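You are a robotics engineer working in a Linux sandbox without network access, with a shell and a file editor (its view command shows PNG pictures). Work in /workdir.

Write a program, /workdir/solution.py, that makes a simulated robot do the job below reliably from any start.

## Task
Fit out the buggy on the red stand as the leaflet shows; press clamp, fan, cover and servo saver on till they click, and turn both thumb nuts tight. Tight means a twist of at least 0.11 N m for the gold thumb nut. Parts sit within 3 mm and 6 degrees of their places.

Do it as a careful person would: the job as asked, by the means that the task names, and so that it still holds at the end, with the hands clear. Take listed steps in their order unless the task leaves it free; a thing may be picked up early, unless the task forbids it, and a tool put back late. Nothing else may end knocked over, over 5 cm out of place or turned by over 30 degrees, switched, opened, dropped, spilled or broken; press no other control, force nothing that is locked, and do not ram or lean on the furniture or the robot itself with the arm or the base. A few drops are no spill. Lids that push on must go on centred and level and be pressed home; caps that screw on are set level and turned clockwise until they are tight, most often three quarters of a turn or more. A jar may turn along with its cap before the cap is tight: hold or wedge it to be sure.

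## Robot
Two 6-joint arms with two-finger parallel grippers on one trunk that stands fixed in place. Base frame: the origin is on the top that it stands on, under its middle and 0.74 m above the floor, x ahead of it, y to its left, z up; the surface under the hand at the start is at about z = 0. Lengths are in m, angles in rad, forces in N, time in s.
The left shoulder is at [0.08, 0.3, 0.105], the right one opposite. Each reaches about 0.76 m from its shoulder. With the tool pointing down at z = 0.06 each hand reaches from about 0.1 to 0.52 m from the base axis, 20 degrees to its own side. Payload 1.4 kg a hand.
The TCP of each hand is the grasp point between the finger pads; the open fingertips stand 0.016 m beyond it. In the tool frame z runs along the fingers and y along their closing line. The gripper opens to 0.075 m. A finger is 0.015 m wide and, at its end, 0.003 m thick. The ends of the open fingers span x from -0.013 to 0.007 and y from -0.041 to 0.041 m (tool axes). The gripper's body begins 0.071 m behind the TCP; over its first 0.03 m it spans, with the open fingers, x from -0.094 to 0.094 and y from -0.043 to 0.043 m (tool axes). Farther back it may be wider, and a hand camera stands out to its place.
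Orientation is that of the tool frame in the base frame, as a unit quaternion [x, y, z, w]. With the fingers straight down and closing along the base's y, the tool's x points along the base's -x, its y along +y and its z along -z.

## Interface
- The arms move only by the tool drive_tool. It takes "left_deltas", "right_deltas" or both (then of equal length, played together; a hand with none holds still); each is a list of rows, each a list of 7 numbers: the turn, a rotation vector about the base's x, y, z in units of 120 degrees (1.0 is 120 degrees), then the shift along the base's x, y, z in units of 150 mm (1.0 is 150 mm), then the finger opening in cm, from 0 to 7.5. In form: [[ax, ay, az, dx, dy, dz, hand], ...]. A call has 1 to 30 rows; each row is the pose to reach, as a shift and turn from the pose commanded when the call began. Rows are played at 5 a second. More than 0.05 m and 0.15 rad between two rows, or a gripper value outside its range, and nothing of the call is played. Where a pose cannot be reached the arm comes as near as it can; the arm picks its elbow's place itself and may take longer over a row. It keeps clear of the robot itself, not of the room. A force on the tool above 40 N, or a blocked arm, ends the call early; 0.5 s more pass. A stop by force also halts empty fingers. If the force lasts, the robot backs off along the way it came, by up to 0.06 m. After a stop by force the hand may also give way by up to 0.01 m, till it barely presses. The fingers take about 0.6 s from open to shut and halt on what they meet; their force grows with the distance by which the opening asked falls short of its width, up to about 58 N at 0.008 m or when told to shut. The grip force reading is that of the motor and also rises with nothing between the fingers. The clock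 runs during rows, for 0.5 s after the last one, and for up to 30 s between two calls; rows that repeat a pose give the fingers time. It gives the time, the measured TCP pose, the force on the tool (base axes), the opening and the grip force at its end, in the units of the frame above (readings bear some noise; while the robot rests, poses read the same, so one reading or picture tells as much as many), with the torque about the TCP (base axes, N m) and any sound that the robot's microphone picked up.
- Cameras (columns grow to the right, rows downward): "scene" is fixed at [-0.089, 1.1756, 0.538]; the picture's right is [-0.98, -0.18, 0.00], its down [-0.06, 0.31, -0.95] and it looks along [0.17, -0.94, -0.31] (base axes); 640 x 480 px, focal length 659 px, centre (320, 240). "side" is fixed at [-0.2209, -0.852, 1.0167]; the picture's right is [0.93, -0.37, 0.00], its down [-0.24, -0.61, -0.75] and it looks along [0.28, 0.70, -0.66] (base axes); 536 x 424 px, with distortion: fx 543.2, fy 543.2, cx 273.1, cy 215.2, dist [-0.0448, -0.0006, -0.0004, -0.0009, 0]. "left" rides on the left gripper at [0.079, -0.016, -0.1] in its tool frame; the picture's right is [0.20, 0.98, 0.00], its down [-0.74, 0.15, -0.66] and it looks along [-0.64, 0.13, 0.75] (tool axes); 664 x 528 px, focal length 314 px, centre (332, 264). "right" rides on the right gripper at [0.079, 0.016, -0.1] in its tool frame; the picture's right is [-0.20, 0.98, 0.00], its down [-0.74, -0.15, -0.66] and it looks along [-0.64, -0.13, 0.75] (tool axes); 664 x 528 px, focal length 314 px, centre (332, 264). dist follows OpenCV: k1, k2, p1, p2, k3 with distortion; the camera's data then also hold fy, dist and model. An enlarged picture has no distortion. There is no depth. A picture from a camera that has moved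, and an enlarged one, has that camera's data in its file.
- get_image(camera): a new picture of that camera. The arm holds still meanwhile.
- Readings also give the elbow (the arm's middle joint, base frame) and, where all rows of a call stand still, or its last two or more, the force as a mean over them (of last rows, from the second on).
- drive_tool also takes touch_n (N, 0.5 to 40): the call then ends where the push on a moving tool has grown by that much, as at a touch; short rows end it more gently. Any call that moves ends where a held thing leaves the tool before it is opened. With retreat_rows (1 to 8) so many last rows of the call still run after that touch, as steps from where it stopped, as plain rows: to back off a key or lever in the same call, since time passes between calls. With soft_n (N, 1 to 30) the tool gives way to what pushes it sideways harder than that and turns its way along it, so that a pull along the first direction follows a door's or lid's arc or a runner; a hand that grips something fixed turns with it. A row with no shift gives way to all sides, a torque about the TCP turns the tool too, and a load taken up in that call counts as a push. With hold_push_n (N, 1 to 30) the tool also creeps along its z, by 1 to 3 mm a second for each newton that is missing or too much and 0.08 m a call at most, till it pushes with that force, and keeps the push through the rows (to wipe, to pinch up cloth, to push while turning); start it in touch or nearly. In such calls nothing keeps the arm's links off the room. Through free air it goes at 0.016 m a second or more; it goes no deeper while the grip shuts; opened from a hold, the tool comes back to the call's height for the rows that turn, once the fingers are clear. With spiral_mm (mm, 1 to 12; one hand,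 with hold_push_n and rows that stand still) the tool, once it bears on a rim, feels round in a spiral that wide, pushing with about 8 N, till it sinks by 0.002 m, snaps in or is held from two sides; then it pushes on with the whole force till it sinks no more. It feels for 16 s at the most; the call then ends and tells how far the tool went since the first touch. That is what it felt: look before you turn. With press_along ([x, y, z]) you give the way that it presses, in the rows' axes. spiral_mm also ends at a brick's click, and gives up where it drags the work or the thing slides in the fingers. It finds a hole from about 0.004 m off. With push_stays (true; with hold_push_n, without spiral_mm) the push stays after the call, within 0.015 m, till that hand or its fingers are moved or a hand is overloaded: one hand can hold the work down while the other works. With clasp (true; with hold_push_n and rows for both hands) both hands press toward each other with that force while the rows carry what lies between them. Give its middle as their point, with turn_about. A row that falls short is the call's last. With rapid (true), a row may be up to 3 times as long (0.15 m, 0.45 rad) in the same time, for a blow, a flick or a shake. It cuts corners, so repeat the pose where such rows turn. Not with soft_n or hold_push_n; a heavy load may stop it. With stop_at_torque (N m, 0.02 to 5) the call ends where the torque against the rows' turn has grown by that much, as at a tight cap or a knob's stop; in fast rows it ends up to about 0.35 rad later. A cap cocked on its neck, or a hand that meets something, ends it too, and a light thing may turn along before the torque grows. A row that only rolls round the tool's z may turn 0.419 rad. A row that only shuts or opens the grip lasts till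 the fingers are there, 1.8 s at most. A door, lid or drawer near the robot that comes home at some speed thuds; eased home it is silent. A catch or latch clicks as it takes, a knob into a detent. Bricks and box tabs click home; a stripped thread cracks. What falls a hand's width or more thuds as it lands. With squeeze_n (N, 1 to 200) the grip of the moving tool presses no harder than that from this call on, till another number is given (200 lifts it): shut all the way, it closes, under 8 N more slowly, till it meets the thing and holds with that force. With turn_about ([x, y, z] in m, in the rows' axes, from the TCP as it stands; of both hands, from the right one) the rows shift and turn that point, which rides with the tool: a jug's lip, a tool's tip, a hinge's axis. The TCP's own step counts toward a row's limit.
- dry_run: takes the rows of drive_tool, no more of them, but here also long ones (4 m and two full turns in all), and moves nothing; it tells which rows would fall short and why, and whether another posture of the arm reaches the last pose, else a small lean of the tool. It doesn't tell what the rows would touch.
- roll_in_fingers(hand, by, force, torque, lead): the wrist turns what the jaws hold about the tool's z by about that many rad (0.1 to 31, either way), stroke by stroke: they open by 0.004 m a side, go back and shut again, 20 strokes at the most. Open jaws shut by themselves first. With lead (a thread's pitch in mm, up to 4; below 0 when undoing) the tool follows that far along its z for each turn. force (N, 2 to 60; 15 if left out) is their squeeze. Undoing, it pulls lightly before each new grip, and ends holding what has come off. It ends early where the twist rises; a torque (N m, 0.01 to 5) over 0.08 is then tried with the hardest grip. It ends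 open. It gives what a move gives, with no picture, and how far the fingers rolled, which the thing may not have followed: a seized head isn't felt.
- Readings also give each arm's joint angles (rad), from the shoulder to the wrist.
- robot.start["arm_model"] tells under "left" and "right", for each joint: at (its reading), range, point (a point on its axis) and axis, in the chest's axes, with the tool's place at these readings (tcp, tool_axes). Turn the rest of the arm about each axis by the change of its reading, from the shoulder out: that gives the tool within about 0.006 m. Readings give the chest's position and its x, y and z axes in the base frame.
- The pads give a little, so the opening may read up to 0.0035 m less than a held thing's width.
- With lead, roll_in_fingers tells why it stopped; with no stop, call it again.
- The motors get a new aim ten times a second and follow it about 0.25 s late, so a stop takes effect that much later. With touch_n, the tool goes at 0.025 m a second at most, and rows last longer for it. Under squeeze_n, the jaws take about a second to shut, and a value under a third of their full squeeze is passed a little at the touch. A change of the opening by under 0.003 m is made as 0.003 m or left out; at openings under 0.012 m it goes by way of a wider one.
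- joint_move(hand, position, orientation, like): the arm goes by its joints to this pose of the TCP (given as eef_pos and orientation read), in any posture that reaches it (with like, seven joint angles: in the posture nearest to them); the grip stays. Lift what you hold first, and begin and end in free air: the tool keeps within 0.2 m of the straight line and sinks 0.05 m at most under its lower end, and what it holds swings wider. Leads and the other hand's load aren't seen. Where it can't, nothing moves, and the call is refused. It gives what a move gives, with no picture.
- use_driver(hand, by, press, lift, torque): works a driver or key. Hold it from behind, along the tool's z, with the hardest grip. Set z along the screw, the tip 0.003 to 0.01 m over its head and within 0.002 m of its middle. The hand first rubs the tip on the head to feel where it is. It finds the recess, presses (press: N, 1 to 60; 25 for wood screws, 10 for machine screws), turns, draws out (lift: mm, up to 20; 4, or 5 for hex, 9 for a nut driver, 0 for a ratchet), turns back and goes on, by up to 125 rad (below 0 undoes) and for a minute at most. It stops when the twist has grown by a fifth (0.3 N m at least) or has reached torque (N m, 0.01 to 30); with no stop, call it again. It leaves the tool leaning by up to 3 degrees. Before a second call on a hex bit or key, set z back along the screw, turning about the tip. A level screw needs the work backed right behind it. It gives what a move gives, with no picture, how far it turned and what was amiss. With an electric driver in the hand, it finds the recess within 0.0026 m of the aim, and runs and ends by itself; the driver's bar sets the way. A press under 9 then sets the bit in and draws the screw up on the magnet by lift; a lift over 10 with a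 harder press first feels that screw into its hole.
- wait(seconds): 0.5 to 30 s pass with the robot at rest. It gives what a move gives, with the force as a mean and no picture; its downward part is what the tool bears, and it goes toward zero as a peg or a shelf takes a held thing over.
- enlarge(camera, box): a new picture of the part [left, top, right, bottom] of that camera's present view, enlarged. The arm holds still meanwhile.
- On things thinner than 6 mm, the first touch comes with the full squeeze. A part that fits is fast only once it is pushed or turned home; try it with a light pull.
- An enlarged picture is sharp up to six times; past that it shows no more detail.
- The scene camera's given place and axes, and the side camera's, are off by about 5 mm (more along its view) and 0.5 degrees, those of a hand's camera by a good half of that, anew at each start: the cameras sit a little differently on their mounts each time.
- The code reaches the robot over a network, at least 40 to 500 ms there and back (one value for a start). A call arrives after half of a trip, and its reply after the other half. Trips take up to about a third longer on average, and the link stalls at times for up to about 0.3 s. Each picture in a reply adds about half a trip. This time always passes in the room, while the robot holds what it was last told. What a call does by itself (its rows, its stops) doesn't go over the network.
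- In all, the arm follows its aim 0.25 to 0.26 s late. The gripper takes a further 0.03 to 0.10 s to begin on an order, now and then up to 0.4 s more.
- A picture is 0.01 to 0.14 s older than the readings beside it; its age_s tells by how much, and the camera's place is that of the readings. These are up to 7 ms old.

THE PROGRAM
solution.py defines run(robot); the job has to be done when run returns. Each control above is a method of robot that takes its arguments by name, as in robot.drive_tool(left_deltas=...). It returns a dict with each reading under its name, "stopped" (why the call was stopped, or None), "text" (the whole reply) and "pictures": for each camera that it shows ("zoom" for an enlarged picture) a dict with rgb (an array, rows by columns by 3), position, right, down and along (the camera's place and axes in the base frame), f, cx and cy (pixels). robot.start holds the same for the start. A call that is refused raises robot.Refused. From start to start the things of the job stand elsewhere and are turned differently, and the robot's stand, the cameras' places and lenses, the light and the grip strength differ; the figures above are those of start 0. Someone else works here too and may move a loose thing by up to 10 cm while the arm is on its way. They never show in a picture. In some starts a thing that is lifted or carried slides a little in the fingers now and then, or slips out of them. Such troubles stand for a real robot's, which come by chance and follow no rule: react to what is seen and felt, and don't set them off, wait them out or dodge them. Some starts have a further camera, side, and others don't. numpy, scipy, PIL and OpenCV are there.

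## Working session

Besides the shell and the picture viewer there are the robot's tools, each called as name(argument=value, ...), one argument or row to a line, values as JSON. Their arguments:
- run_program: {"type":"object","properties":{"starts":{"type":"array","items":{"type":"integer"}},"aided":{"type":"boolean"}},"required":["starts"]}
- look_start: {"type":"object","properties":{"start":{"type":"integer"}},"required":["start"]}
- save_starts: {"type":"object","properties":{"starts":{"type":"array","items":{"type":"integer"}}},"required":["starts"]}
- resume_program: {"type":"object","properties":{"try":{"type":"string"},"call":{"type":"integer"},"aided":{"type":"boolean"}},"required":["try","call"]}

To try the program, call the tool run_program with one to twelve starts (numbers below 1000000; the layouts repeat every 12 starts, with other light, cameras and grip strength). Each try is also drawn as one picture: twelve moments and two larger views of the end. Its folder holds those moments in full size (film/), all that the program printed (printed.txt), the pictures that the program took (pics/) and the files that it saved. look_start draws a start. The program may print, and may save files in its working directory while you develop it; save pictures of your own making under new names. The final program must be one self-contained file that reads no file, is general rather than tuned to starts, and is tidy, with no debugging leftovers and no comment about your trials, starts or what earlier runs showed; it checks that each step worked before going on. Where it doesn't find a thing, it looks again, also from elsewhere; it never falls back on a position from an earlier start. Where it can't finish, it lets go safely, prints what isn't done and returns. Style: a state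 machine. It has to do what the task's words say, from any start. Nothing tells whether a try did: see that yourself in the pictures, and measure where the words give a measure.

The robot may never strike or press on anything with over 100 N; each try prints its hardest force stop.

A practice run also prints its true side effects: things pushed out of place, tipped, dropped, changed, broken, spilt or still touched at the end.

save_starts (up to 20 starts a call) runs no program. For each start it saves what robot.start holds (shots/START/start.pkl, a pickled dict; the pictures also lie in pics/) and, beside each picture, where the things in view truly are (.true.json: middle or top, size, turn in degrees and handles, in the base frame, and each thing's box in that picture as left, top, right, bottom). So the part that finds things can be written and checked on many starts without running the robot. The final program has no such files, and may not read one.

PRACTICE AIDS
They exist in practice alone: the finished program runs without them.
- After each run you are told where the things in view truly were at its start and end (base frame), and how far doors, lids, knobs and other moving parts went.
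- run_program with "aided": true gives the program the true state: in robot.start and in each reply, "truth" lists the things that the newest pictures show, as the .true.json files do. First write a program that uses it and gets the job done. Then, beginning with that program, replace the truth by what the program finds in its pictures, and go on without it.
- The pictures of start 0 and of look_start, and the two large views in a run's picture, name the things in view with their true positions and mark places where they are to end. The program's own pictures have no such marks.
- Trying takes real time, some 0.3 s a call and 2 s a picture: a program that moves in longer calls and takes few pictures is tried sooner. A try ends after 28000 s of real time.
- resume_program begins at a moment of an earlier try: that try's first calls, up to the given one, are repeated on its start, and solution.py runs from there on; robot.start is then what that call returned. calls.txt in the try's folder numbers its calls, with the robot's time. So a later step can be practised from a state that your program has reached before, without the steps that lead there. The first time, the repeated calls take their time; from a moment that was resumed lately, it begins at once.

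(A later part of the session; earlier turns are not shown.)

```bash
cd /workdir; ls -la . src dev; wc -l src/*.py dev/*.py
```

```text
.:
total 40
drwxr-xr-x  8 agent agent 4096 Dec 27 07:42 .
drwxr-xr-x 22 root  root  4096 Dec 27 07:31 ..
drwxr-xr-x  3 agent agent 4096 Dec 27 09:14 dev
drwxr-xr-x  2 agent agent 4096 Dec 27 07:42 pics
drwxr-xr-x 15 agent agent 4096 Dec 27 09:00 runs
drwxr-xr-x 14 agent agent 4096 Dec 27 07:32 shots
-rw-r--r--  1 agent agent 2281 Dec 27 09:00 solution.py
drwxr-xr-x  3 agent agent 4096 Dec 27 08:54 src
drwxr-xr-x  3 agent agent 4096 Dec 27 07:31 start0

dev:
total 184
drwxr-xr-x 3 agent agent  4096 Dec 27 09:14 .
drwxr-xr-x 8 agent agent  4096 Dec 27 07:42 ..
drwxr-xr-x 2 agent agent  4096 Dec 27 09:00 __pycache__
-rw-r--r-- 1 agent agent  1386 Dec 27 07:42 b1.py
-rw-r--r-- 1 agent agent  1072 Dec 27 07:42 b2.py
-rw-r--r-- 1 agent agent  4323 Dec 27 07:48 b3.py
-rw-r--r-- 1 agent agent  3737 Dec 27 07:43 c4.pkl
-rw-r--r-- 1 agent agent  1185 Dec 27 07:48 c5.pkl
-rw-r--r-- 1 agent agent  5966 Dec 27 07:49 c6.pkl
-rw-r--r-- 1 agent agent  1223 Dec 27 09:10 c7.pkl
-rw-r--r-- 1 agent agent  1186 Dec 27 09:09 c7_old.pkl
-rw-r--r-- 1 agent agent   831 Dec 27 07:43 e1.py
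-rw-r--r-- 1 agent agent  1043 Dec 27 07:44 e2.py
-rw-r--r-- 1 agent agent   475 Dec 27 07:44 e3.py
-rw-r--r-- 1 agent agent  1719 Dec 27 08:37 e4.py
-rw-r--r-- 1 agent agent  1736 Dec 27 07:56 f1.py
-rw-r--r-- 1 agent agent  2280 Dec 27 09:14 g1.py
-rw-r--r-- 1 agent agent 12871 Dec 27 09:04 g1.txt
-rw-r--r-- 1 agent agent  3919 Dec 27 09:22 g1a.txt
-rw-r--r-- 1 agent agent  4407 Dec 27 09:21 g1b.txt
-rw-r--r-- 1 agent agent  2360 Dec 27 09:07 g2.py
-rw-r--r-- 1 agent agent  2690 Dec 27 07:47 h1.py
-rw-r--r-- 1 agent agent   787 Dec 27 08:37 h2.py
-rw-r--r-- 1 agent agent   928 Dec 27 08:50 k1.py
-rw-r--r-- 1 agent agent  1920 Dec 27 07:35 layouts.py
-rw-r--r-- 1 agent agent  5701 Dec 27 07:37 lib0.py
-rw-r--r-- 1 agent agent   282 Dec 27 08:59 m.py
-rw-r--r-- 1 agent agent   745 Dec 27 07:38 mont.py
-rw-r--r-- 1 agent agent   520 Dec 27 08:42 p0.py
-rw-r--r-- 1 agent agent  5164 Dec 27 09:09 p1.py
-rw-r--r-- 1 agent agent   987 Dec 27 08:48 p2.py
-rw-r--r-- 1 agent agent  5942 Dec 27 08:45 t2.py
-rw-r--r-- 1 agent agent  1660 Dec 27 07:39 tools.py
-rw-r--r-- 1 agent agent  5466 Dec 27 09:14 x.py
-rw-r--r-- 1 agent agent  5379 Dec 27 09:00 y.py

src:
total 100
drwxr-xr-x 3 agent agent  4096 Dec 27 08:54 .
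drwxr-xr-x 8 agent agent  4096 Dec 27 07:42 ..
drwxr-xr-x 2 agent agent  4096 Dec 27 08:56 __pycache__
-rw-r--r-- 1 agent agent  5741 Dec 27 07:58 s1_geometry.py
-rw-r--r-- 1 agent agent  9293 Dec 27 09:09 s2_shapes.py
-rw-r--r-- 1 agent agent 12169 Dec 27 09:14 s3_models.py
-rw-r--r-- 1 agent agent  9950 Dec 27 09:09 s4_vision.py
-rw-r--r-- 1 agent agent  7074 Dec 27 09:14 s5_planning.py
-rw-r--r-- 1 agent agent 12768 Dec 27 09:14 s6_arm.py
-rw-r--r-- 1 agent agent 18836 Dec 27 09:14 s7_grasps.py
   170 src/s1_geometry.py
   167 src/s2_shapes.py
   214 src/s3_models.py
   176 src/s4_vision.py
   133 src/s5_planning.py
   268 src/s6_arm.py
   375 src/s7_grasps.py
    19 dev/b1.py
    21 dev/b2.py
    40 dev/b3.py
    12 dev/e1.py
    15 dev/e2.py
     8 dev/e3.py
    25 dev/e4.py
    26 dev/f1.py
    43 dev/g1.py
    28 dev/g2.py
    36 dev/h1.py
    12 dev/h2.py
    19 dev/k1.py
    31 dev/layouts.py
    94 dev/lib0.py
     7 dev/m.py
    13 dev/mont.py
     8 dev/p0.py
    69 dev/p1.py
    13 dev/p2.py
    90 dev/t2.py
    27 dev/tools.py
    97 dev/x.py
    82 dev/y.py
  2338 total
```

```bash
cd /workdir; cat src/s1_geometry.py src/s2_shapes.py src/s3_models.py
```

```text
import functools
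import itertools

import cv2
import numpy as np
from scipy import ndimage
from scipy.spatial import ConvexHull
from scipy.spatial.transform import Rotation

# ----------------------------------------------------------------------------------------------------------------------
# Poses (4 x 4 matrices; most functions also take stacks of them)
# ----------------------------------------------------------------------------------------------------------------------
MM = 0.001
DEG = np.pi / 180
X, Y, Z = np.eye(3)


def rot(axis, angle):
    """Rotation about the x (0), y (1) or z (2) axis."""
    angle = np.asarray(angle, float)
    i, j = (axis + 1) % 3, (axis + 2) % 3
    r = np.zeros(angle.shape + (3, 3))
    r[..., axis, axis] = 1
    r[..., i, i] = r[..., j, j] = np.cos(angle)
    r[..., j, i] = np.sin(angle)
    r[..., i, j] = -r[..., j, i]
    return r


def pose(r=np.eye(3), p=(0, 0, 0)):
    r, p = np.asarray(r, float), np.asarray(p, float)
    m = np.zeros(np.broadcast_shapes(r.shape[:-2], p.shape[:-1]) + (4, 4))
    m[..., :3, :3], m[..., :3, 3], m[..., 3, 3] = r, p, 1
    return m


def flat(x, y, z=0.0, yaw=0.0):
    return pose(rot(2, yaw), np.stack(np.broadcast_arrays(x, y, z), -1))


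def inv(m):
    r = np.swapaxes(m[..., :3, :3], -1, -2)
    return pose(r, -np.einsum('...ij,...j->...i', r, m[..., :3, 3]))


def apply(m, points):
    points = np.asarray(points, float)
    if m.ndim == 2:
        return points @ m[:3, :3].T + m[:3, 3]
    return points @ np.swapaxes(m[..., :3, :3], -1, -2) + (m[..., None, :3, 3] if points.ndim > 1 else m[..., :3, 3])


def turn(vector):
    return Rotation.from_rotvec(np.array(vector, float)).as_matrix()


def turn_of(r):
    return Rotation.from_matrix(r).as_rotvec()


def nudge(step):
    """The pose of a small step: three shifts, then a rotation vector."""
    return pose(turn(step[3:]), step[:3])


def step_of(m):
    return np.concatenate([m[..., :3, 3], turn_of(m[..., :3, :3])], -1)


def shifted(m, shift):
    out = m.copy()
    out[..., :3, 3] += shift
    return out


def between(a, b, t):
    """Poses on the straight way from a (t = 0) to b (t = 1)."""
    t = np.asarray(t, float)[..., None]
    return pose(turn(t * turn_of(b[:3, :3] @ a[:3, :3].T)) @ a[:3, :3], a[:3, 3] + t * (b[:3, 3] - a[:3, 3]))


def apart(a, b):
    """Distance and angle between two poses."""
    step = step_of(inv(a) @ b)
    return norm(step[..., :3]), norm(step[..., 3:])


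def norm(v):
    return np.linalg.norm(v, axis=-1)


def unit(v):
    v = np.asarray(v, float)
    return v / np.maximum(norm(v), 1e-12)[..., None]


def yaw_of(m):
    return np.arctan2(m[..., 1, 0], m[..., 0, 0])


def wrap(angle, period=2 * np.pi):
    return (angle + period / 2) % period - period / 2


def squared_up(r):
    u, _, v = np.linalg.svd(r)
    return u @ v


# ----------------------------------------------------------------------------------------------------------------------
# Arm kinematics. Joints: base turn, shoulder, elbow, wrist pitch, wrist swing, wrist roll; the same signs on both arms.
# ----------------------------------------------------------------------------------------------------------------------
HANDS = ('left', 'right')
SIDE = {'left': 1, 'right': -1}
JOINT_AXES = (2, 1, 1, 1, 0, 2)
JOINT_OFFSETS = ((0, 0, 0), (0.02, 0, 0), (0, 0, 0.264), (-0.06, 0, 0.245), (0, 0, 0.074), (0, 0, 0))
TCP_OFFSET = np.array([0.044, 0, 0.1663])
LOWER = np.array([-2.58, -1.536, 0.035, -1.536, -1.536, -2.059])
UPPER = np.array([2.58, 2.059, 3.054, 1.536, 1.536, 2.059])
DOWN = np.diag([-1.0, 1.0, -1.0])


def arm_base(hand):
    return np.array([0.06, 0.3 * SIDE[hand], 0.105])


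def link_frames(hand, q):
    """The frames behind the six joints, then that of the tool."""
    q = np.asarray(q, float)
    frames = [pose(p=arm_base(hand))]
    for i, (axis, offset) in enumerate(zip(JOINT_AXES, JOINT_OFFSETS)):
        frames.append(frames[-1] @ pose(rot(axis, q[..., i]), offset))
    return frames[1:] + [frames[-1] @ pose(p=TCP_OFFSET)]


def forward(hand, q):
    return link_frames(hand, q)[-1]


def jacobian(hand, q):
    frames = link_frames(hand, q)
    axes = np.stack([f[..., :3, a] for f, a in zip(frames, JOINT_AXES)], -2)
    levers = np.stack([frames[-1][..., :3, 3] - f[..., :3, 3] for f in frames[:6]], -2)
    return np.swapaxes(np.concatenate([np.cross(axes, levers), axes], -1), -1, -2)


def inverse(hand, tool):
    """Joint angles (elbow up) for a tool pose, and how far they keep from the ends of their ranges (< 0: out of reach)."""
    r = tool[..., :3, :3]
    wrist = tool[..., :3, 3] - r @ TCP_OFFSET - arm_base(hand)
    yaw = np.arctan2(wrist[..., 1], wrist[..., 0])
    local = rot(2, -yaw) @ r
    swing = -np.arcsin(np.clip(local[..., 1, 2], -1, 1))
    pitch = np.arctan2(local[..., 0, 2], local[..., 2, 2]) % (2 * np.pi)
    roll = np.arctan2(local[..., 1, 0], local[..., 1, 1])
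    out = np.hypot(wrist[..., 0], wrist[..., 1]) - 0.02 - 0.074 * np.sin(pitch)
    up = wrist[..., 2] - 0.074 * np.cos(pitch)
    upper, fore = 0.264, np.hypot(0.245, 0.06)
    cosine = (out ** 2 + up ** 2 - upper ** 2 - fore ** 2) / (2 * upper * fore)
    bend = np.arccos(np.clip(cosine, -1, 1))
    shoulder = np.arctan2(out, up) - np.arctan2(fore * np.sin(bend), upper + fore * np.cos(bend))
    elbow = bend + np.arctan2(0.06, 0.245)
    q = np.stack([yaw, shoulder, elbow, pitch - shoulder - elbow, swing, roll], -1)
    return q, np.minimum(np.minimum(q - LOWER, UPPER - q).min(-1), 2 * (0.97 - cosine))


def camera_mount(hand):
    s = SIDE[hand]
    axes = np.array([[0.203 * s, 0.9792, 0], [-0.7385, 0.1531 * s, -0.6566], [-0.643, 0.1333 * s, 0.7542]])
    return pose(squared_up(axes.T), (0.0787, -0.0165 * s, -0.1001))
from s1_geometry import *  # DEV

# ----------------------------------------------------------------------------------------------------------------------
# Shapes: unions of coloured convex solids, given in mm
# ----------------------------------------------------------------------------------------------------------------------
COLOURS = {
    'wood': (120, 95, 62), 'plate': (118, 126, 130), 'black': (24, 24, 25), 'hand': (42, 42, 42),
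    'blue': (25, 72, 150), 'stand': (150, 52, 42), 'red': (120, 18, 14), 'orange': (165, 68, 14),
    'purple': (66, 30, 104), 'gold': (150, 108, 26), 'yellow': (130, 122, 14), 'white': (190, 190, 186),
    'silver': (120, 120, 118), 'clear': (140, 135, 125), 'band': (120, 30, 12), 'label': (170, 60, 55),
    'groove': (100, 22, 4), 'any': (0, 0, 0),
}
COLOUR_NAMES = list(COLOURS)
FIELD_REACH = 0.08


def prism(colour, outline, axis, low, high):
    """A convex outline drawn out along an axis; the outline's coordinates are the other two, in their order."""
    outline = np.array(outline, float)
    return colour, np.vstack([np.insert(outline, axis, end, axis=1) for end in (low, high)])


def block(colour, x, y, z):
    """A box; each side is given by its two ends, or by its length where it is centred."""
    x, y, z = [(-s / 2, s / 2) if np.isscalar(s) else s for s in (x, y, z)]
    return prism(colour, [(x[0], y[0]), (x[1], y[0]), (x[1], y[1]), (x[0], y[1])], 2, *z)


def rounded(colour, x, y, z, radius):
    """A box with rounded edges."""
    corners = block(colour, x, y, z)[1]
    outward = np.sign(corners - corners.mean(0))
    ways = unit(list(itertools.product((0, 1), repeat=3))[1:])
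    return colour, np.vstack([corners + outward * radius * (way - 1) for way in ways])


def disc(colour, axis, diameter, low, high, at=(0, 0), sides=32):
    a = np.arange(sides) * 2 * np.pi / sides
    return prism(colour, np.c_[np.cos(a), np.sin(a)] * diameter / 2 + at, axis, low, high)


def rod(colour, start, end, diameter):
    along = unit(np.subtract(end, start))
    u = unit(np.cross(along, (0.3, 0.9, 0.2)))
    a = np.arange(14)[:, None] * np.pi / 7
    ring = (np.cos(a) * u + np.sin(a) * np.cross(along, u)) * diameter / 2
    return colour, np.vstack([ring + start, ring + end])


def tray(colour, x, y, size_x, size_y, z, wall):
    """Four walls round a free rectangle of the given size."""
    a, b = size_x / 2, size_y / 2
    return ([block(colour, (x + s * a, x + s * (a + wall)), (y - b - wall, y + b + wall), z) for s in (-1, 1)]
            + [block(colour, (x - a, x + a), (y + s * b, y + s * (b + wall)), z) for s in (-1, 1)])


def mirrored(solids, axis=0):
    flip = np.where(np.arange(3) == axis, -1, 1)
    return solids + [(colour, corners * flip) for colour, corners in solids]


class Shape:
    """Solids with their planes and edges. Those in `rough` hide and obstruct, but their edges are not looked for."""

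    def __init__(self, solids, rough=()):
        self.exact = len(solids)
        solids = list(solids) + list(rough)
        self.colour = np.array([COLOUR_NAMES.index(colour) for colour, _ in solids])
        self.solids = [np.array(corners, float) * MM for _, corners in solids]
        self.corners = np.vstack(self.solids)
        self.centres = np.array([(c.min(0) + c.max(0)) / 2 for c in self.solids])
        self.radii = np.array([norm(c - m).max() for c, m in zip(self.solids, self.centres)])
        self.low, self.high = self.corners.min(0), self.corners.max(0)
        self.middle, self.radius = (self.low + self.high) / 2, norm(self.high - self.low) / 2
        planes, edges, normals, first = [], [], [], 0
        for index, corners in enumerate(self.solids):
            hull = ConvexHull(corners)
            planes.append(hull.equations[np.unique(hull.equations.round(5) + 0.0, axis=0, return_index=True)[1]])
            for face, neighbours in enumerate(hull.neighbors if index < self.exact else ()):
                for k, other in enumerate(neighbours):
                    pair = hull.equations[[face, other], :3]
                    if other > face and pair[0] @ pair[1] < 0.99999:
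                        edges.append(np.delete(hull.simplices[face], k) + first)
                        normals.append(pair)
            first += len(corners)
        most = max(len(p) for p in planes)
        self.planes = np.array([p[np.arange(most) % len(p)] for p in planes])
        self.edges, self.normals = np.array(edges, int).reshape(-1, 2), np.array(normals).reshape(-1, 2, 3)
        self.sharp = (self.normals[:, 0] * self.normals[:, 1]).sum(1) < 0.8

    def cast(self, eye, rays):
        """For unit rays from a point: the distance to the first solid (inf for none), its index and its normal."""
        offsets = self.centres - eye
        along = rays @ offsets.T
        ray, solid = np.nonzero(((offsets ** 2).sum(1) - along ** 2 < self.radii ** 2) & (along > -self.radii))
        distance, index, normal = np.full(len(rays), np.inf), np.zeros(len(rays), int), np.zeros((len(rays), 3))
        if len(ray):
            height = (self.planes[..., :3] @ eye + self.planes[..., 3])[solid]
            slope = np.einsum('ijk,ik->ij', self.planes[solid, :, :3], rays[ray])
            slope[np.abs(slope) < 1e-12] = 1e-12
            reach = -height / slope
            entries = np.where(slope < 0, reach, -np.inf)
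            entry = entries.max(1)
            hits = np.nonzero((entry < np.where(slope > 0, reach, np.inf).min(1)) & (entry > 0))[0]
            hits = hits[np.argsort(-entry[hits])]
            distance[ray[hits]], index[ray[hits]] = entry[hits], solid[hits]
            normal[ray[hits]] = self.planes[solid[hits], entries[hits].argmax(1), :3]
        return distance, index, normal

    def field(self):
        """Distances to the shape on a grid: its origin, its step and the values."""
        step = max(1.5 * MM, self.radius / 100)
        origin = self.low - FIELD_REACH
        axes = [np.arange(a, b + FIELD_REACH + step, step, dtype=np.float32) for a, b in zip(origin, self.high)]
        values = np.full([len(a) for a in axes], FIELD_REACH, np.float32)
        for corners, planes in zip(self.solids, self.planes):
            low, high = corners.min(0), corners.max(0)
            part = tuple(slice(*np.searchsorted(a, (u - FIELD_REACH, v + FIELD_REACH))) for a, u, v in zip(axes, low, high))
            grid = np.ix_(*[a[s] for a, s in zip(axes, part)])
            box = np.sqrt(sum(np.float32(np.maximum(np.maximum(u - g, g - v), 0)) ** 2 for g, u, v in zip(grid, low, high)))
            distance = np.where(box > 0, box, np.float32(-1))
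            for a, b, c, d in np.float32(np.unique(planes, axis=0)):
                np.maximum(distance, a * grid[0] + b * grid[1] + (c * grid[2] + d), out=distance)
            np.minimum(values[part], distance, out=values[part])
        return origin, step, values

    def distance(self, points):
        """Distance of points in the shape's frame from it, up to FIELD_REACH; below zero inside."""
        origin, step, values = self.field
        return ndimage.map_coordinates(values, ((points - origin) / step).T, order=1, cval=FIELD_REACH)

    def surface(self, spacing):
        """Points all over the outside, with their normals and colours."""
        found = []
        for corners, colour in zip(self.solids, self.colour):
            hull = ConvexHull(corners)
            for (a, b, c), plane in zip(corners[hull.simplices], hull.equations):
                n = int(max(norm(b - a), norm(c - a), norm(c - b)) / spacing * 1.5) + 1
                u, v = np.array([(i, j) for i in range(n + 1) for j in range(n + 1 - i)]).T[..., None] / n
                points = a + u * (b - a) + v * (c - a)
                found.append(np.c_[points, np.tile(np.r_[plane[:3], colour], (len(points), 1))])
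        found = np.vstack(found)
        probes = found[:, :3] + 0.1 * MM * found[:, 3:6]
        for planes in self.planes:
            outside = (probes @ planes[:, :3].T + planes[:, 3]).max(1) > 0
            found, probes = found[outside], probes[outside]
        cells = np.c_[np.floor(found[:, :3] / spacing), np.rint(found[:, 3:6] * 0.8), found[:, 6]]
        order = np.argsort(norm(found[:, :3] / spacing - cells[:, :3] - 0.5))
        found = found[order[np.unique(cells[order], axis=0, return_index=True)[1]]]
        return found[:, :3], found[:, 3:6], found[:, 6].astype(int)


def cast(things, rays):
    """Casts rays from the camera at (shape, pose in the camera) pairs: distance, colour, normal and thing of each hit."""
    distance, normal = np.full(len(rays), np.inf), np.zeros((len(rays), 3))
    colour, thing = np.full(len(rays), COLOUR_NAMES.index('wood')), np.full(len(rays), -1)
    for k, (shape, where) in enumerate(things):
        middle = apply(where, shape.middle)
        near = np.nonzero(middle @ middle - (rays @ middle) ** 2 < shape.radius ** 2)[0]
        if len(near):
            d, index, n = shape.cast(inv(where)[:3, 3], rays[near] @ where[:3, :3])
            nearer = d < distance[near]
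            hit = near[nearer]
            distance[hit], colour[hit], thing[hit] = d[nearer], shape.colour[index[nearer]], k
            normal[hit] = n[nearer] @ where[:3, :3].T
    return distance, colour, normal, thing
from s2_shapes import *  # DEV

# ----------------------------------------------------------------------------------------------------------------------
# The buggy on its stand and what stands round it, in the buggy's frame: the origin lies on the table midway between the
# axles, y points to the nose and z up
# ----------------------------------------------------------------------------------------------------------------------
DECK = 43.0


def buggy_shape():
    deck = [
        *tray('black', -36, 0, 48.2, 136.2, (DECK, 50), 2), *tray('black', 32, -17, 35.2, 35.2, (DECK, 47.5), 2),
        *tray('black', 32, 31, 37.2, 25.2, (DECK, 47.5), 2), *tray('black', 32, 76, 41.2, 21.2, (DECK, 51.6), 2),
        block('blue', (6.2, 53.6), (-85.8, -50.2), (DECK, 44.5)), block('blue', (-0.9, 0.7), (-79.7, -56.3), (DECK, 53.5)),
        block('black', (63.5, 65.8), (-43.5, 87.6), (DECK, 48)), block('black', (-65.9, -63.5), 175.2, (DECK, 48)),
    ]
    for s in (-1, 1):
        deck += [
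            disc('blue', 2, 8.2, DECK, 66.5, (-36, 80 * s), 16), disc('white', 2, 5, 66.5, 78, (-36, 80 * s), 16),
            block('blue', (16.3, 43.8), (-68 + 18.6 * s, -68 + 21.8 * s), (DECK, 59.4)),
            block('blue', (55.6, 58.2), (-68 + 8.4 * s, -68 + 20.6 * s), (DECK, 69.4)),
            block('blue', (32 + 22.8 * s, 32 + 27.7 * s), (70.3, 81.7), (DECK, 67.6)),
        ]
    body = [
        prism('plate', [(a * x, b * y) for x, y in ((65.8, 89.7), (40, 98)) for a in (-1, 1) for b in (-1, 1)], 2, 40, DECK),
        *mirrored([prism('plate', [(a * x, y) for x, y in ((40, 98), (32.2, 118), (20, 149.6)) for a in (-1, 1)], 2, 40, DECK)], 1),
        block('stand', 139.6, 175, (32, 40)), *mirrored([block('stand', (66, 71), 90, (40, 48.1))]),
        block('black', 41, (113.8, 149), (DECK, 70.2)), block('black', 43.4, (-113.4, -147), (DECK, 76)),
        block('black', 24.8, (-113.4, -95), (DECK, 78.7)), block('black', 71, (147, 167.4), (40.5, 50.5)),
        disc('white', 0, 55.3, 66, 70.3, (-101, 62.5)),
    ]
    side = [disc('black', 0, 70.4, 74.4, 99, (y, 62)) for y in (-130, 130)] + [disc('black', 2, 6, DECK, 61.6, (22, 104), 12)]
    side += [prism('blue', [(0, z), (16.7, z), (37.9, 106.2), (35.3, 111.6), (0, 101.1)], 1, y, y + 3)
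             for y, z in ((131.7, 70.2), (-125.4, 76))]
    side += mirrored([prism('black', [(20, 113.2), (20, 146.8), (64.5, 140), (64.5, 120)], 2, DECK, 47.5),
                      block('black', (64.5, 74), (123.8, 136.2), (DECK, 72.5))], 1)
    rods = [rod('any', (36, y, 106), (55, y, 50), 17) for y in (141, -134)] + [rod('any', (22, 104, 55), (72, 118, 55), 3)]
    rods += [rod('any', (20, y, z), (72, y, z), 4) for y in (130, -130) for z in (58, 70)]
    rods = mirrored(rods) + [rod('any', (13, -101, 63), (66, -101, 63), 4), rod('any', (-22, 104, 55), (22, 104, 55), 4)]
    foot = [block('any', 112, 140, (0, 6)), disc('any', 2, 54, 6, 32, sides=16)]
    return Shape(deck + body + mirrored(side), rods + foot)


BUGGY = buggy_shape()
FURNITURE = Shape([], [
    ('any', np.array([(230, 228, 0), (253, -218, 0), (350, 225, 282), (373, -218, 282), (440, 230, 0), (440, -218, 0)])),
    prism('any', [(225, 0), (350, 300), (440, 0)], 1, -950, -490),
    block('any', (440, 460), (-950, 600), (0, 600)),
    block('any', (143, 269), (-466, -340), (0, 77)),
    block('any', (-12, 56), (-384, -346), (0, 24)),
    block('any', (-104, -33), (-396, -344), (0, 34)),
    block('any', (-104, 90), (-468, -419), (0, 30)),
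    block('any', (-130, 140), (-950, -510), (0, 12)),
])
TABLE = np.array([(-0.378, -0.5), (0.44, 0.34)])


# ----------------------------------------------------------------------------------------------------------------------
# The kit. A part's frame has the buggy's axes once the part is seated, and its origin in the underside.
# ----------------------------------------------------------------------------------------------------------------------
class Kind:
    """A sort of part.

    seats: where its origin belongs. turns: how often it looks the same in a full turn.
    grips: for each way to pinch it, the closing axis, the width and the spots where the fingertips may end.
    entry: how far above its seat it meets what guides it. button: where it is pressed till it clicks.
    corner: the corner of its underside, where it goes into a tray; negative where it goes over one.
    rests: how it may lie on the table.
    """

    def __init__(self, name, shape, seats, grips, entry, turns=1, button=None, corner=None, rests=(np.eye(4),)):
        self.name, self.shape, self.turns, self.rests = name, shape, turns, np.array(rests)
        self.seats = [pose(p=np.array(seat) * MM) for seat in seats]
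        self.grips = [(axis, width * MM, np.array(places) * MM) for axis, width, places in grips]
        self.entry = entry * MM
        self.button, self.corner = [None if v is None else np.array(v) * MM for v in (button, corner)]
        self.alike = flat(0, 0, 0, np.arange(turns) * 2 * np.pi / turns)


def spots(xs, ys, zs):
    return list(itertools.product(xs, ys, zs))


def motor_kind():
    axis = (0, 18)
    solids = [disc('silver', 0, 36, -23.4, 25, axis), disc('black', 0, 33.7, -26.4, -23.4, axis),
              disc('silver', 0, 11.5, 25, 28.5, axis, 16), disc('gold', 0, 12, 31.2, 36.8, axis, 16)]
    shape = Shape(solids, [disc('any', 0, 3, 28.5, 31.2, axis, 8)])
    return Kind('motor', shape, [(29, -68, 44.5)], [(1, 36, spots((0, -10, 10, -19, 20), [0], [15.5]))], 23)


def clamp_kind():
    angles = np.linspace(0, np.pi / 2, 6)
    half = [prism('red', [(r * np.cos(a), 3 + r * np.sin(a)) for r in (18.4, 21.9) for a in pair], 0, -12.9, 12.9)
            for pair in zip(angles, angles[1:])] + [block('red', 25.8, (18.4, 21.9), (0, 3))]
    fins = [block('red', 25.8, (y - 0.8, y + 0.8), (4 + np.sqrt(18.4 ** 2 - y ** 2), 33.7)) for y in range(-15, 16, 5)]
    grips = [(0, 25.8, spots([0], [0], [21])), (1, 43.8, spots((0, -5, 5), [0], (2.5, 5.5)))]
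    rests = [np.eye(4)] + [pose(rot(1, -s * np.pi / 2), (0.017 * s, 0, 0.0129)) for s in (1, -1)]
    return Kind('clamp', Shape(mirrored(half, 1) + fins), [(30, -68, 59.5)], grips, 3, 2, (0, 0, 33.7), rests=rests)


def controller_kind():
    grooves = [block('groove', 29, (k * 3.66 - 1.21, k * 3.66 + 1.21), (19, 19.7)) for k in range(-3, 4)]
    solids = [rounded('black', 34, 34, (0, 11.8), 0.6), block('orange', 34, 34, (11.8, 19.65)), *grooves,
              *tray('orange', 0, 0, 29, 29, (19.65, 22.85), 1.8)]
    grips = [(0, 34, spots([0], (0, -11, 11), (9, 5))), (1, 34, spots((0, -11, 11), [0], (9, 5)))]
    return Kind('speed controller', Shape(solids), [(32, -17, DECK)], grips, 4, 2, corner=(17, 17))


def fan_kind():
    shape = Shape([rounded('black', 28, 28, (0, 11.1), 1), disc('white', 2, 9.2, 10.8, 11.15, sides=20)])
    grips = [(0, 28, spots([0], (0, -9, 9), [5]))]
    return Kind('fan', shape, [(32, -17, DECK + 19.7)], grips, 3.2, 4, (0, 0, 11), (14, 14))


def receiver_kind():
    shape = Shape([rounded('purple', 36, 24, (0, 16), 0.9), block('white', (-16.1, 5), 20.2, (15.5, 16.1)),
                   block('black', (7.5, 15.5), 19, (15.5, 16.1))])
    grips = [(0, 36, spots([0], (0, -7, 7), (7, 5))), (1, 24, spots((0, -12, 12), [0], (7, 5)))]
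    return Kind('receiver', shape, [(32, 31, DECK)], grips, 4, corner=(18, 12))


def cover_kind():
    grips = [(0, 45.6, spots([0], (0, -11, 11), [7])), (1, 33.6, spots((0, -16, 16), [0], [7]))]
    shape = Shape([rounded('clear', 45.4, 33.4, (0, 19), 1.2)])
    return Kind('cover', shape, [(32, 31, DECK)], grips, 16, 2, (0, 0, 19), (-21, -15))


def servo_kind():
    solids = [rounded('black', 39.9, 19.8, (0, 34.1), 1.1), block('band', 40, 19.9, (9.5, 21.2)),
              block('black', 54, 17.8, (26.5, 28.1)), block('white', (0, 18.2), 16.3, (34, 34.2)),
              disc('black', 2, 13.2, 34.1, 37.8, (-10.1, 0), 20), disc('gold', 2, 5.7, 37.8, 41, (-10.1, 0), 16)]
    grips = [(1, 20, spots((0, -11, 11), [0], (18, 12)))]
    return Kind('servo', Shape(solids), [(32, 76, DECK)], grips, 8.6, corner=(20, 10))


def saver_kind():
    arm = prism('white', [(-5.2, 0), (5.2, 0), (3.1, 23.9), (-3.1, 23.9)], 2, 7.9, 11)
    shape = Shape([disc('white', 2, 15, 0, 11, sides=24), arm], [disc('any', 2, 5, 11, 17, (0, 20.5), 10)])
    return Kind('servo saver', shape, [(22, 76, DECK + 38)], [(0, 15, spots([0], [0], (3, 5)))], 3.5, 1, (0, 0, 11))


def pack_kind():
    section = [(s * (11.7 + 12 * np.cos(a)), 12 + 12 * np.sin(a)) for a in np.linspace(-1, 1, 9) * np.pi / 2 for s in (1, -1)]
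    shape = Shape([prism('black', section, 1, -66.3, 66.3), block('label', 31, (-47.3, 36.3), (23.5, 24.1)),
                   block('white', 24.9, (-1.5, 33.8), (23.5, 24.15))])
    grips = [(0, 47, spots([0], (0, -12, 12, -24, 24), [9]))]
    return Kind('pack', shape, [(-36, 0, DECK)], grips, 7, corner=(23.5, 67.5))


def strap_kind():
    shape = Shape([block('blue', 20, 178, (0, 2.4)), block('blue', 11.4, 43.3, (2.4, 13.1))],
                  [block('blue', 2.5, 126, (2.4, 4))] + [disc('any', 2, 8, 0, 2.45, (0, y), 12) for y in (-80, 80)])
    return Kind('strap', shape, [(-36, 0, 67)], [(0, 11.5, spots([0], (0, -13, 13), (5, 7.5)))], 11, 2)


def nut_kind():
    shape = Shape([disc('gold', 2, 20, 0, 10.2, sides=24)], [disc('any', 2, 6, 9.8, 10.25, sides=12)])
    return Kind('thumb nut', shape, [(-36, -80, 70), (-36, 80, 70)], [(0, 20, spots([0], [0], (3, 5)))], 8, 24)


MOTOR, CLAMP, CONTROLLER, FAN, RECEIVER, COVER, SERVO, SAVER, PACK, STRAP, NUT = KIT = (
    motor_kind(), clamp_kind(), controller_kind(), fan_kind(), receiver_kind(), cover_kind(), servo_kind(), saver_kind(),
    pack_kind(), strap_kind(), nut_kind())

# ----------------------------------------------------------------------------------------------------------------------
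# The robot's own shape
# ----------------------------------------------------------------------------------------------------------------------
MAST = Shape([], [disc('any', 2, 104, 0, 40), disc('any', 2, 76, 40, 75), rod('any', (0, 0, 50), (-172, 0, 555), 44)])
ARM_FOOT = Shape([], [block('any', 74, 202, (0, 4)), disc('any', 2, 76, 0, 70)])
FINGERTIP = 0.016
FINGER_SECTIONS = ((16, -5, 6, 0, 3.1), (-10.6, -29.9, 6.3, 1.3, 7.7), (-53.4, -64.8, 6.8, 3.3, 25.2), (-60, -90, 6.9, 3.6, 25.2))


def finger_solids(gap):
    """One finger in the tool's frame; each section gives z, the span in x and the span outward from the closing plane."""
    rings = [[(x, gap / 2 + y, z) for x in (back, front) for y in (inner, outer)]
             for z, back, front, inner, outer in FINGER_SECTIONS]
    return [('hand', np.array(a + b)) for a, b in zip(rings, rings[1:])]


@functools.lru_cache(maxsize=40)
def hand_shape(gap):
    """The gripper as its camera sees it, with the fingers `gap` mm apart."""
    body = [block('any', (-94, 9), gap + 50, (-71, -60.1)), block('any', (-94, 9), 90, (-95, -71))]
    return Shape(mirrored(finger_solids(gap), 1), body)


def beads(start, end, radius):
    """Spheres (x, y, z, radius) along a line, from mm to m."""
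    count = int(norm(np.subtract(end, start)) / radius) + 2
    return np.c_[np.linspace(start, end, count), np.full(count, radius)] * MM


def finger_points():
    finger = Shape(finger_solids(0) + [block('hand', (-94, 9), (0, 25), (-71, -60))])
    fine, coarse = finger.surface(3 * MM)[0], finger.surface(9 * MM)[0]
    points = np.vstack([fine[fine[:, 2] > -0.004], coarse[coarse[:, 2] <= -0.004], finger.corners])
    return points[np.unique(np.rint(points / (2 * MM)), axis=0, return_index=True)[1]]


FINGER_POINTS = finger_points()
LINK_SPHERES = (
    (1, beads((0, 0, 40), (0, 0, 264), 38)),
    (2, np.vstack([beads((0, 0, 0), (-55, 0, 30), 46), beads((-60, 0, 60), (-60, 0, 245), 37)])),
    (3, np.vstack([beads((0, 0, 0), (0, 0, 74), 42), beads((-40, 0, 74), (-62, 0, 74), 42)])),
    (5, beads((0, 0, 20), (0, 0, 62), 32)),
)


def palm_spheres(hand):
    rows = [beads((-82, y, -84), (-3, y, -84), 15) for y in (-32, -11, 11, 32)]
    y = -16 * SIDE[hand]
    return np.vstack(rows + [beads((-15, y, -124), (66, y, -116), 11), beads((82, y, -106), (86, y, -108), 19)])
```

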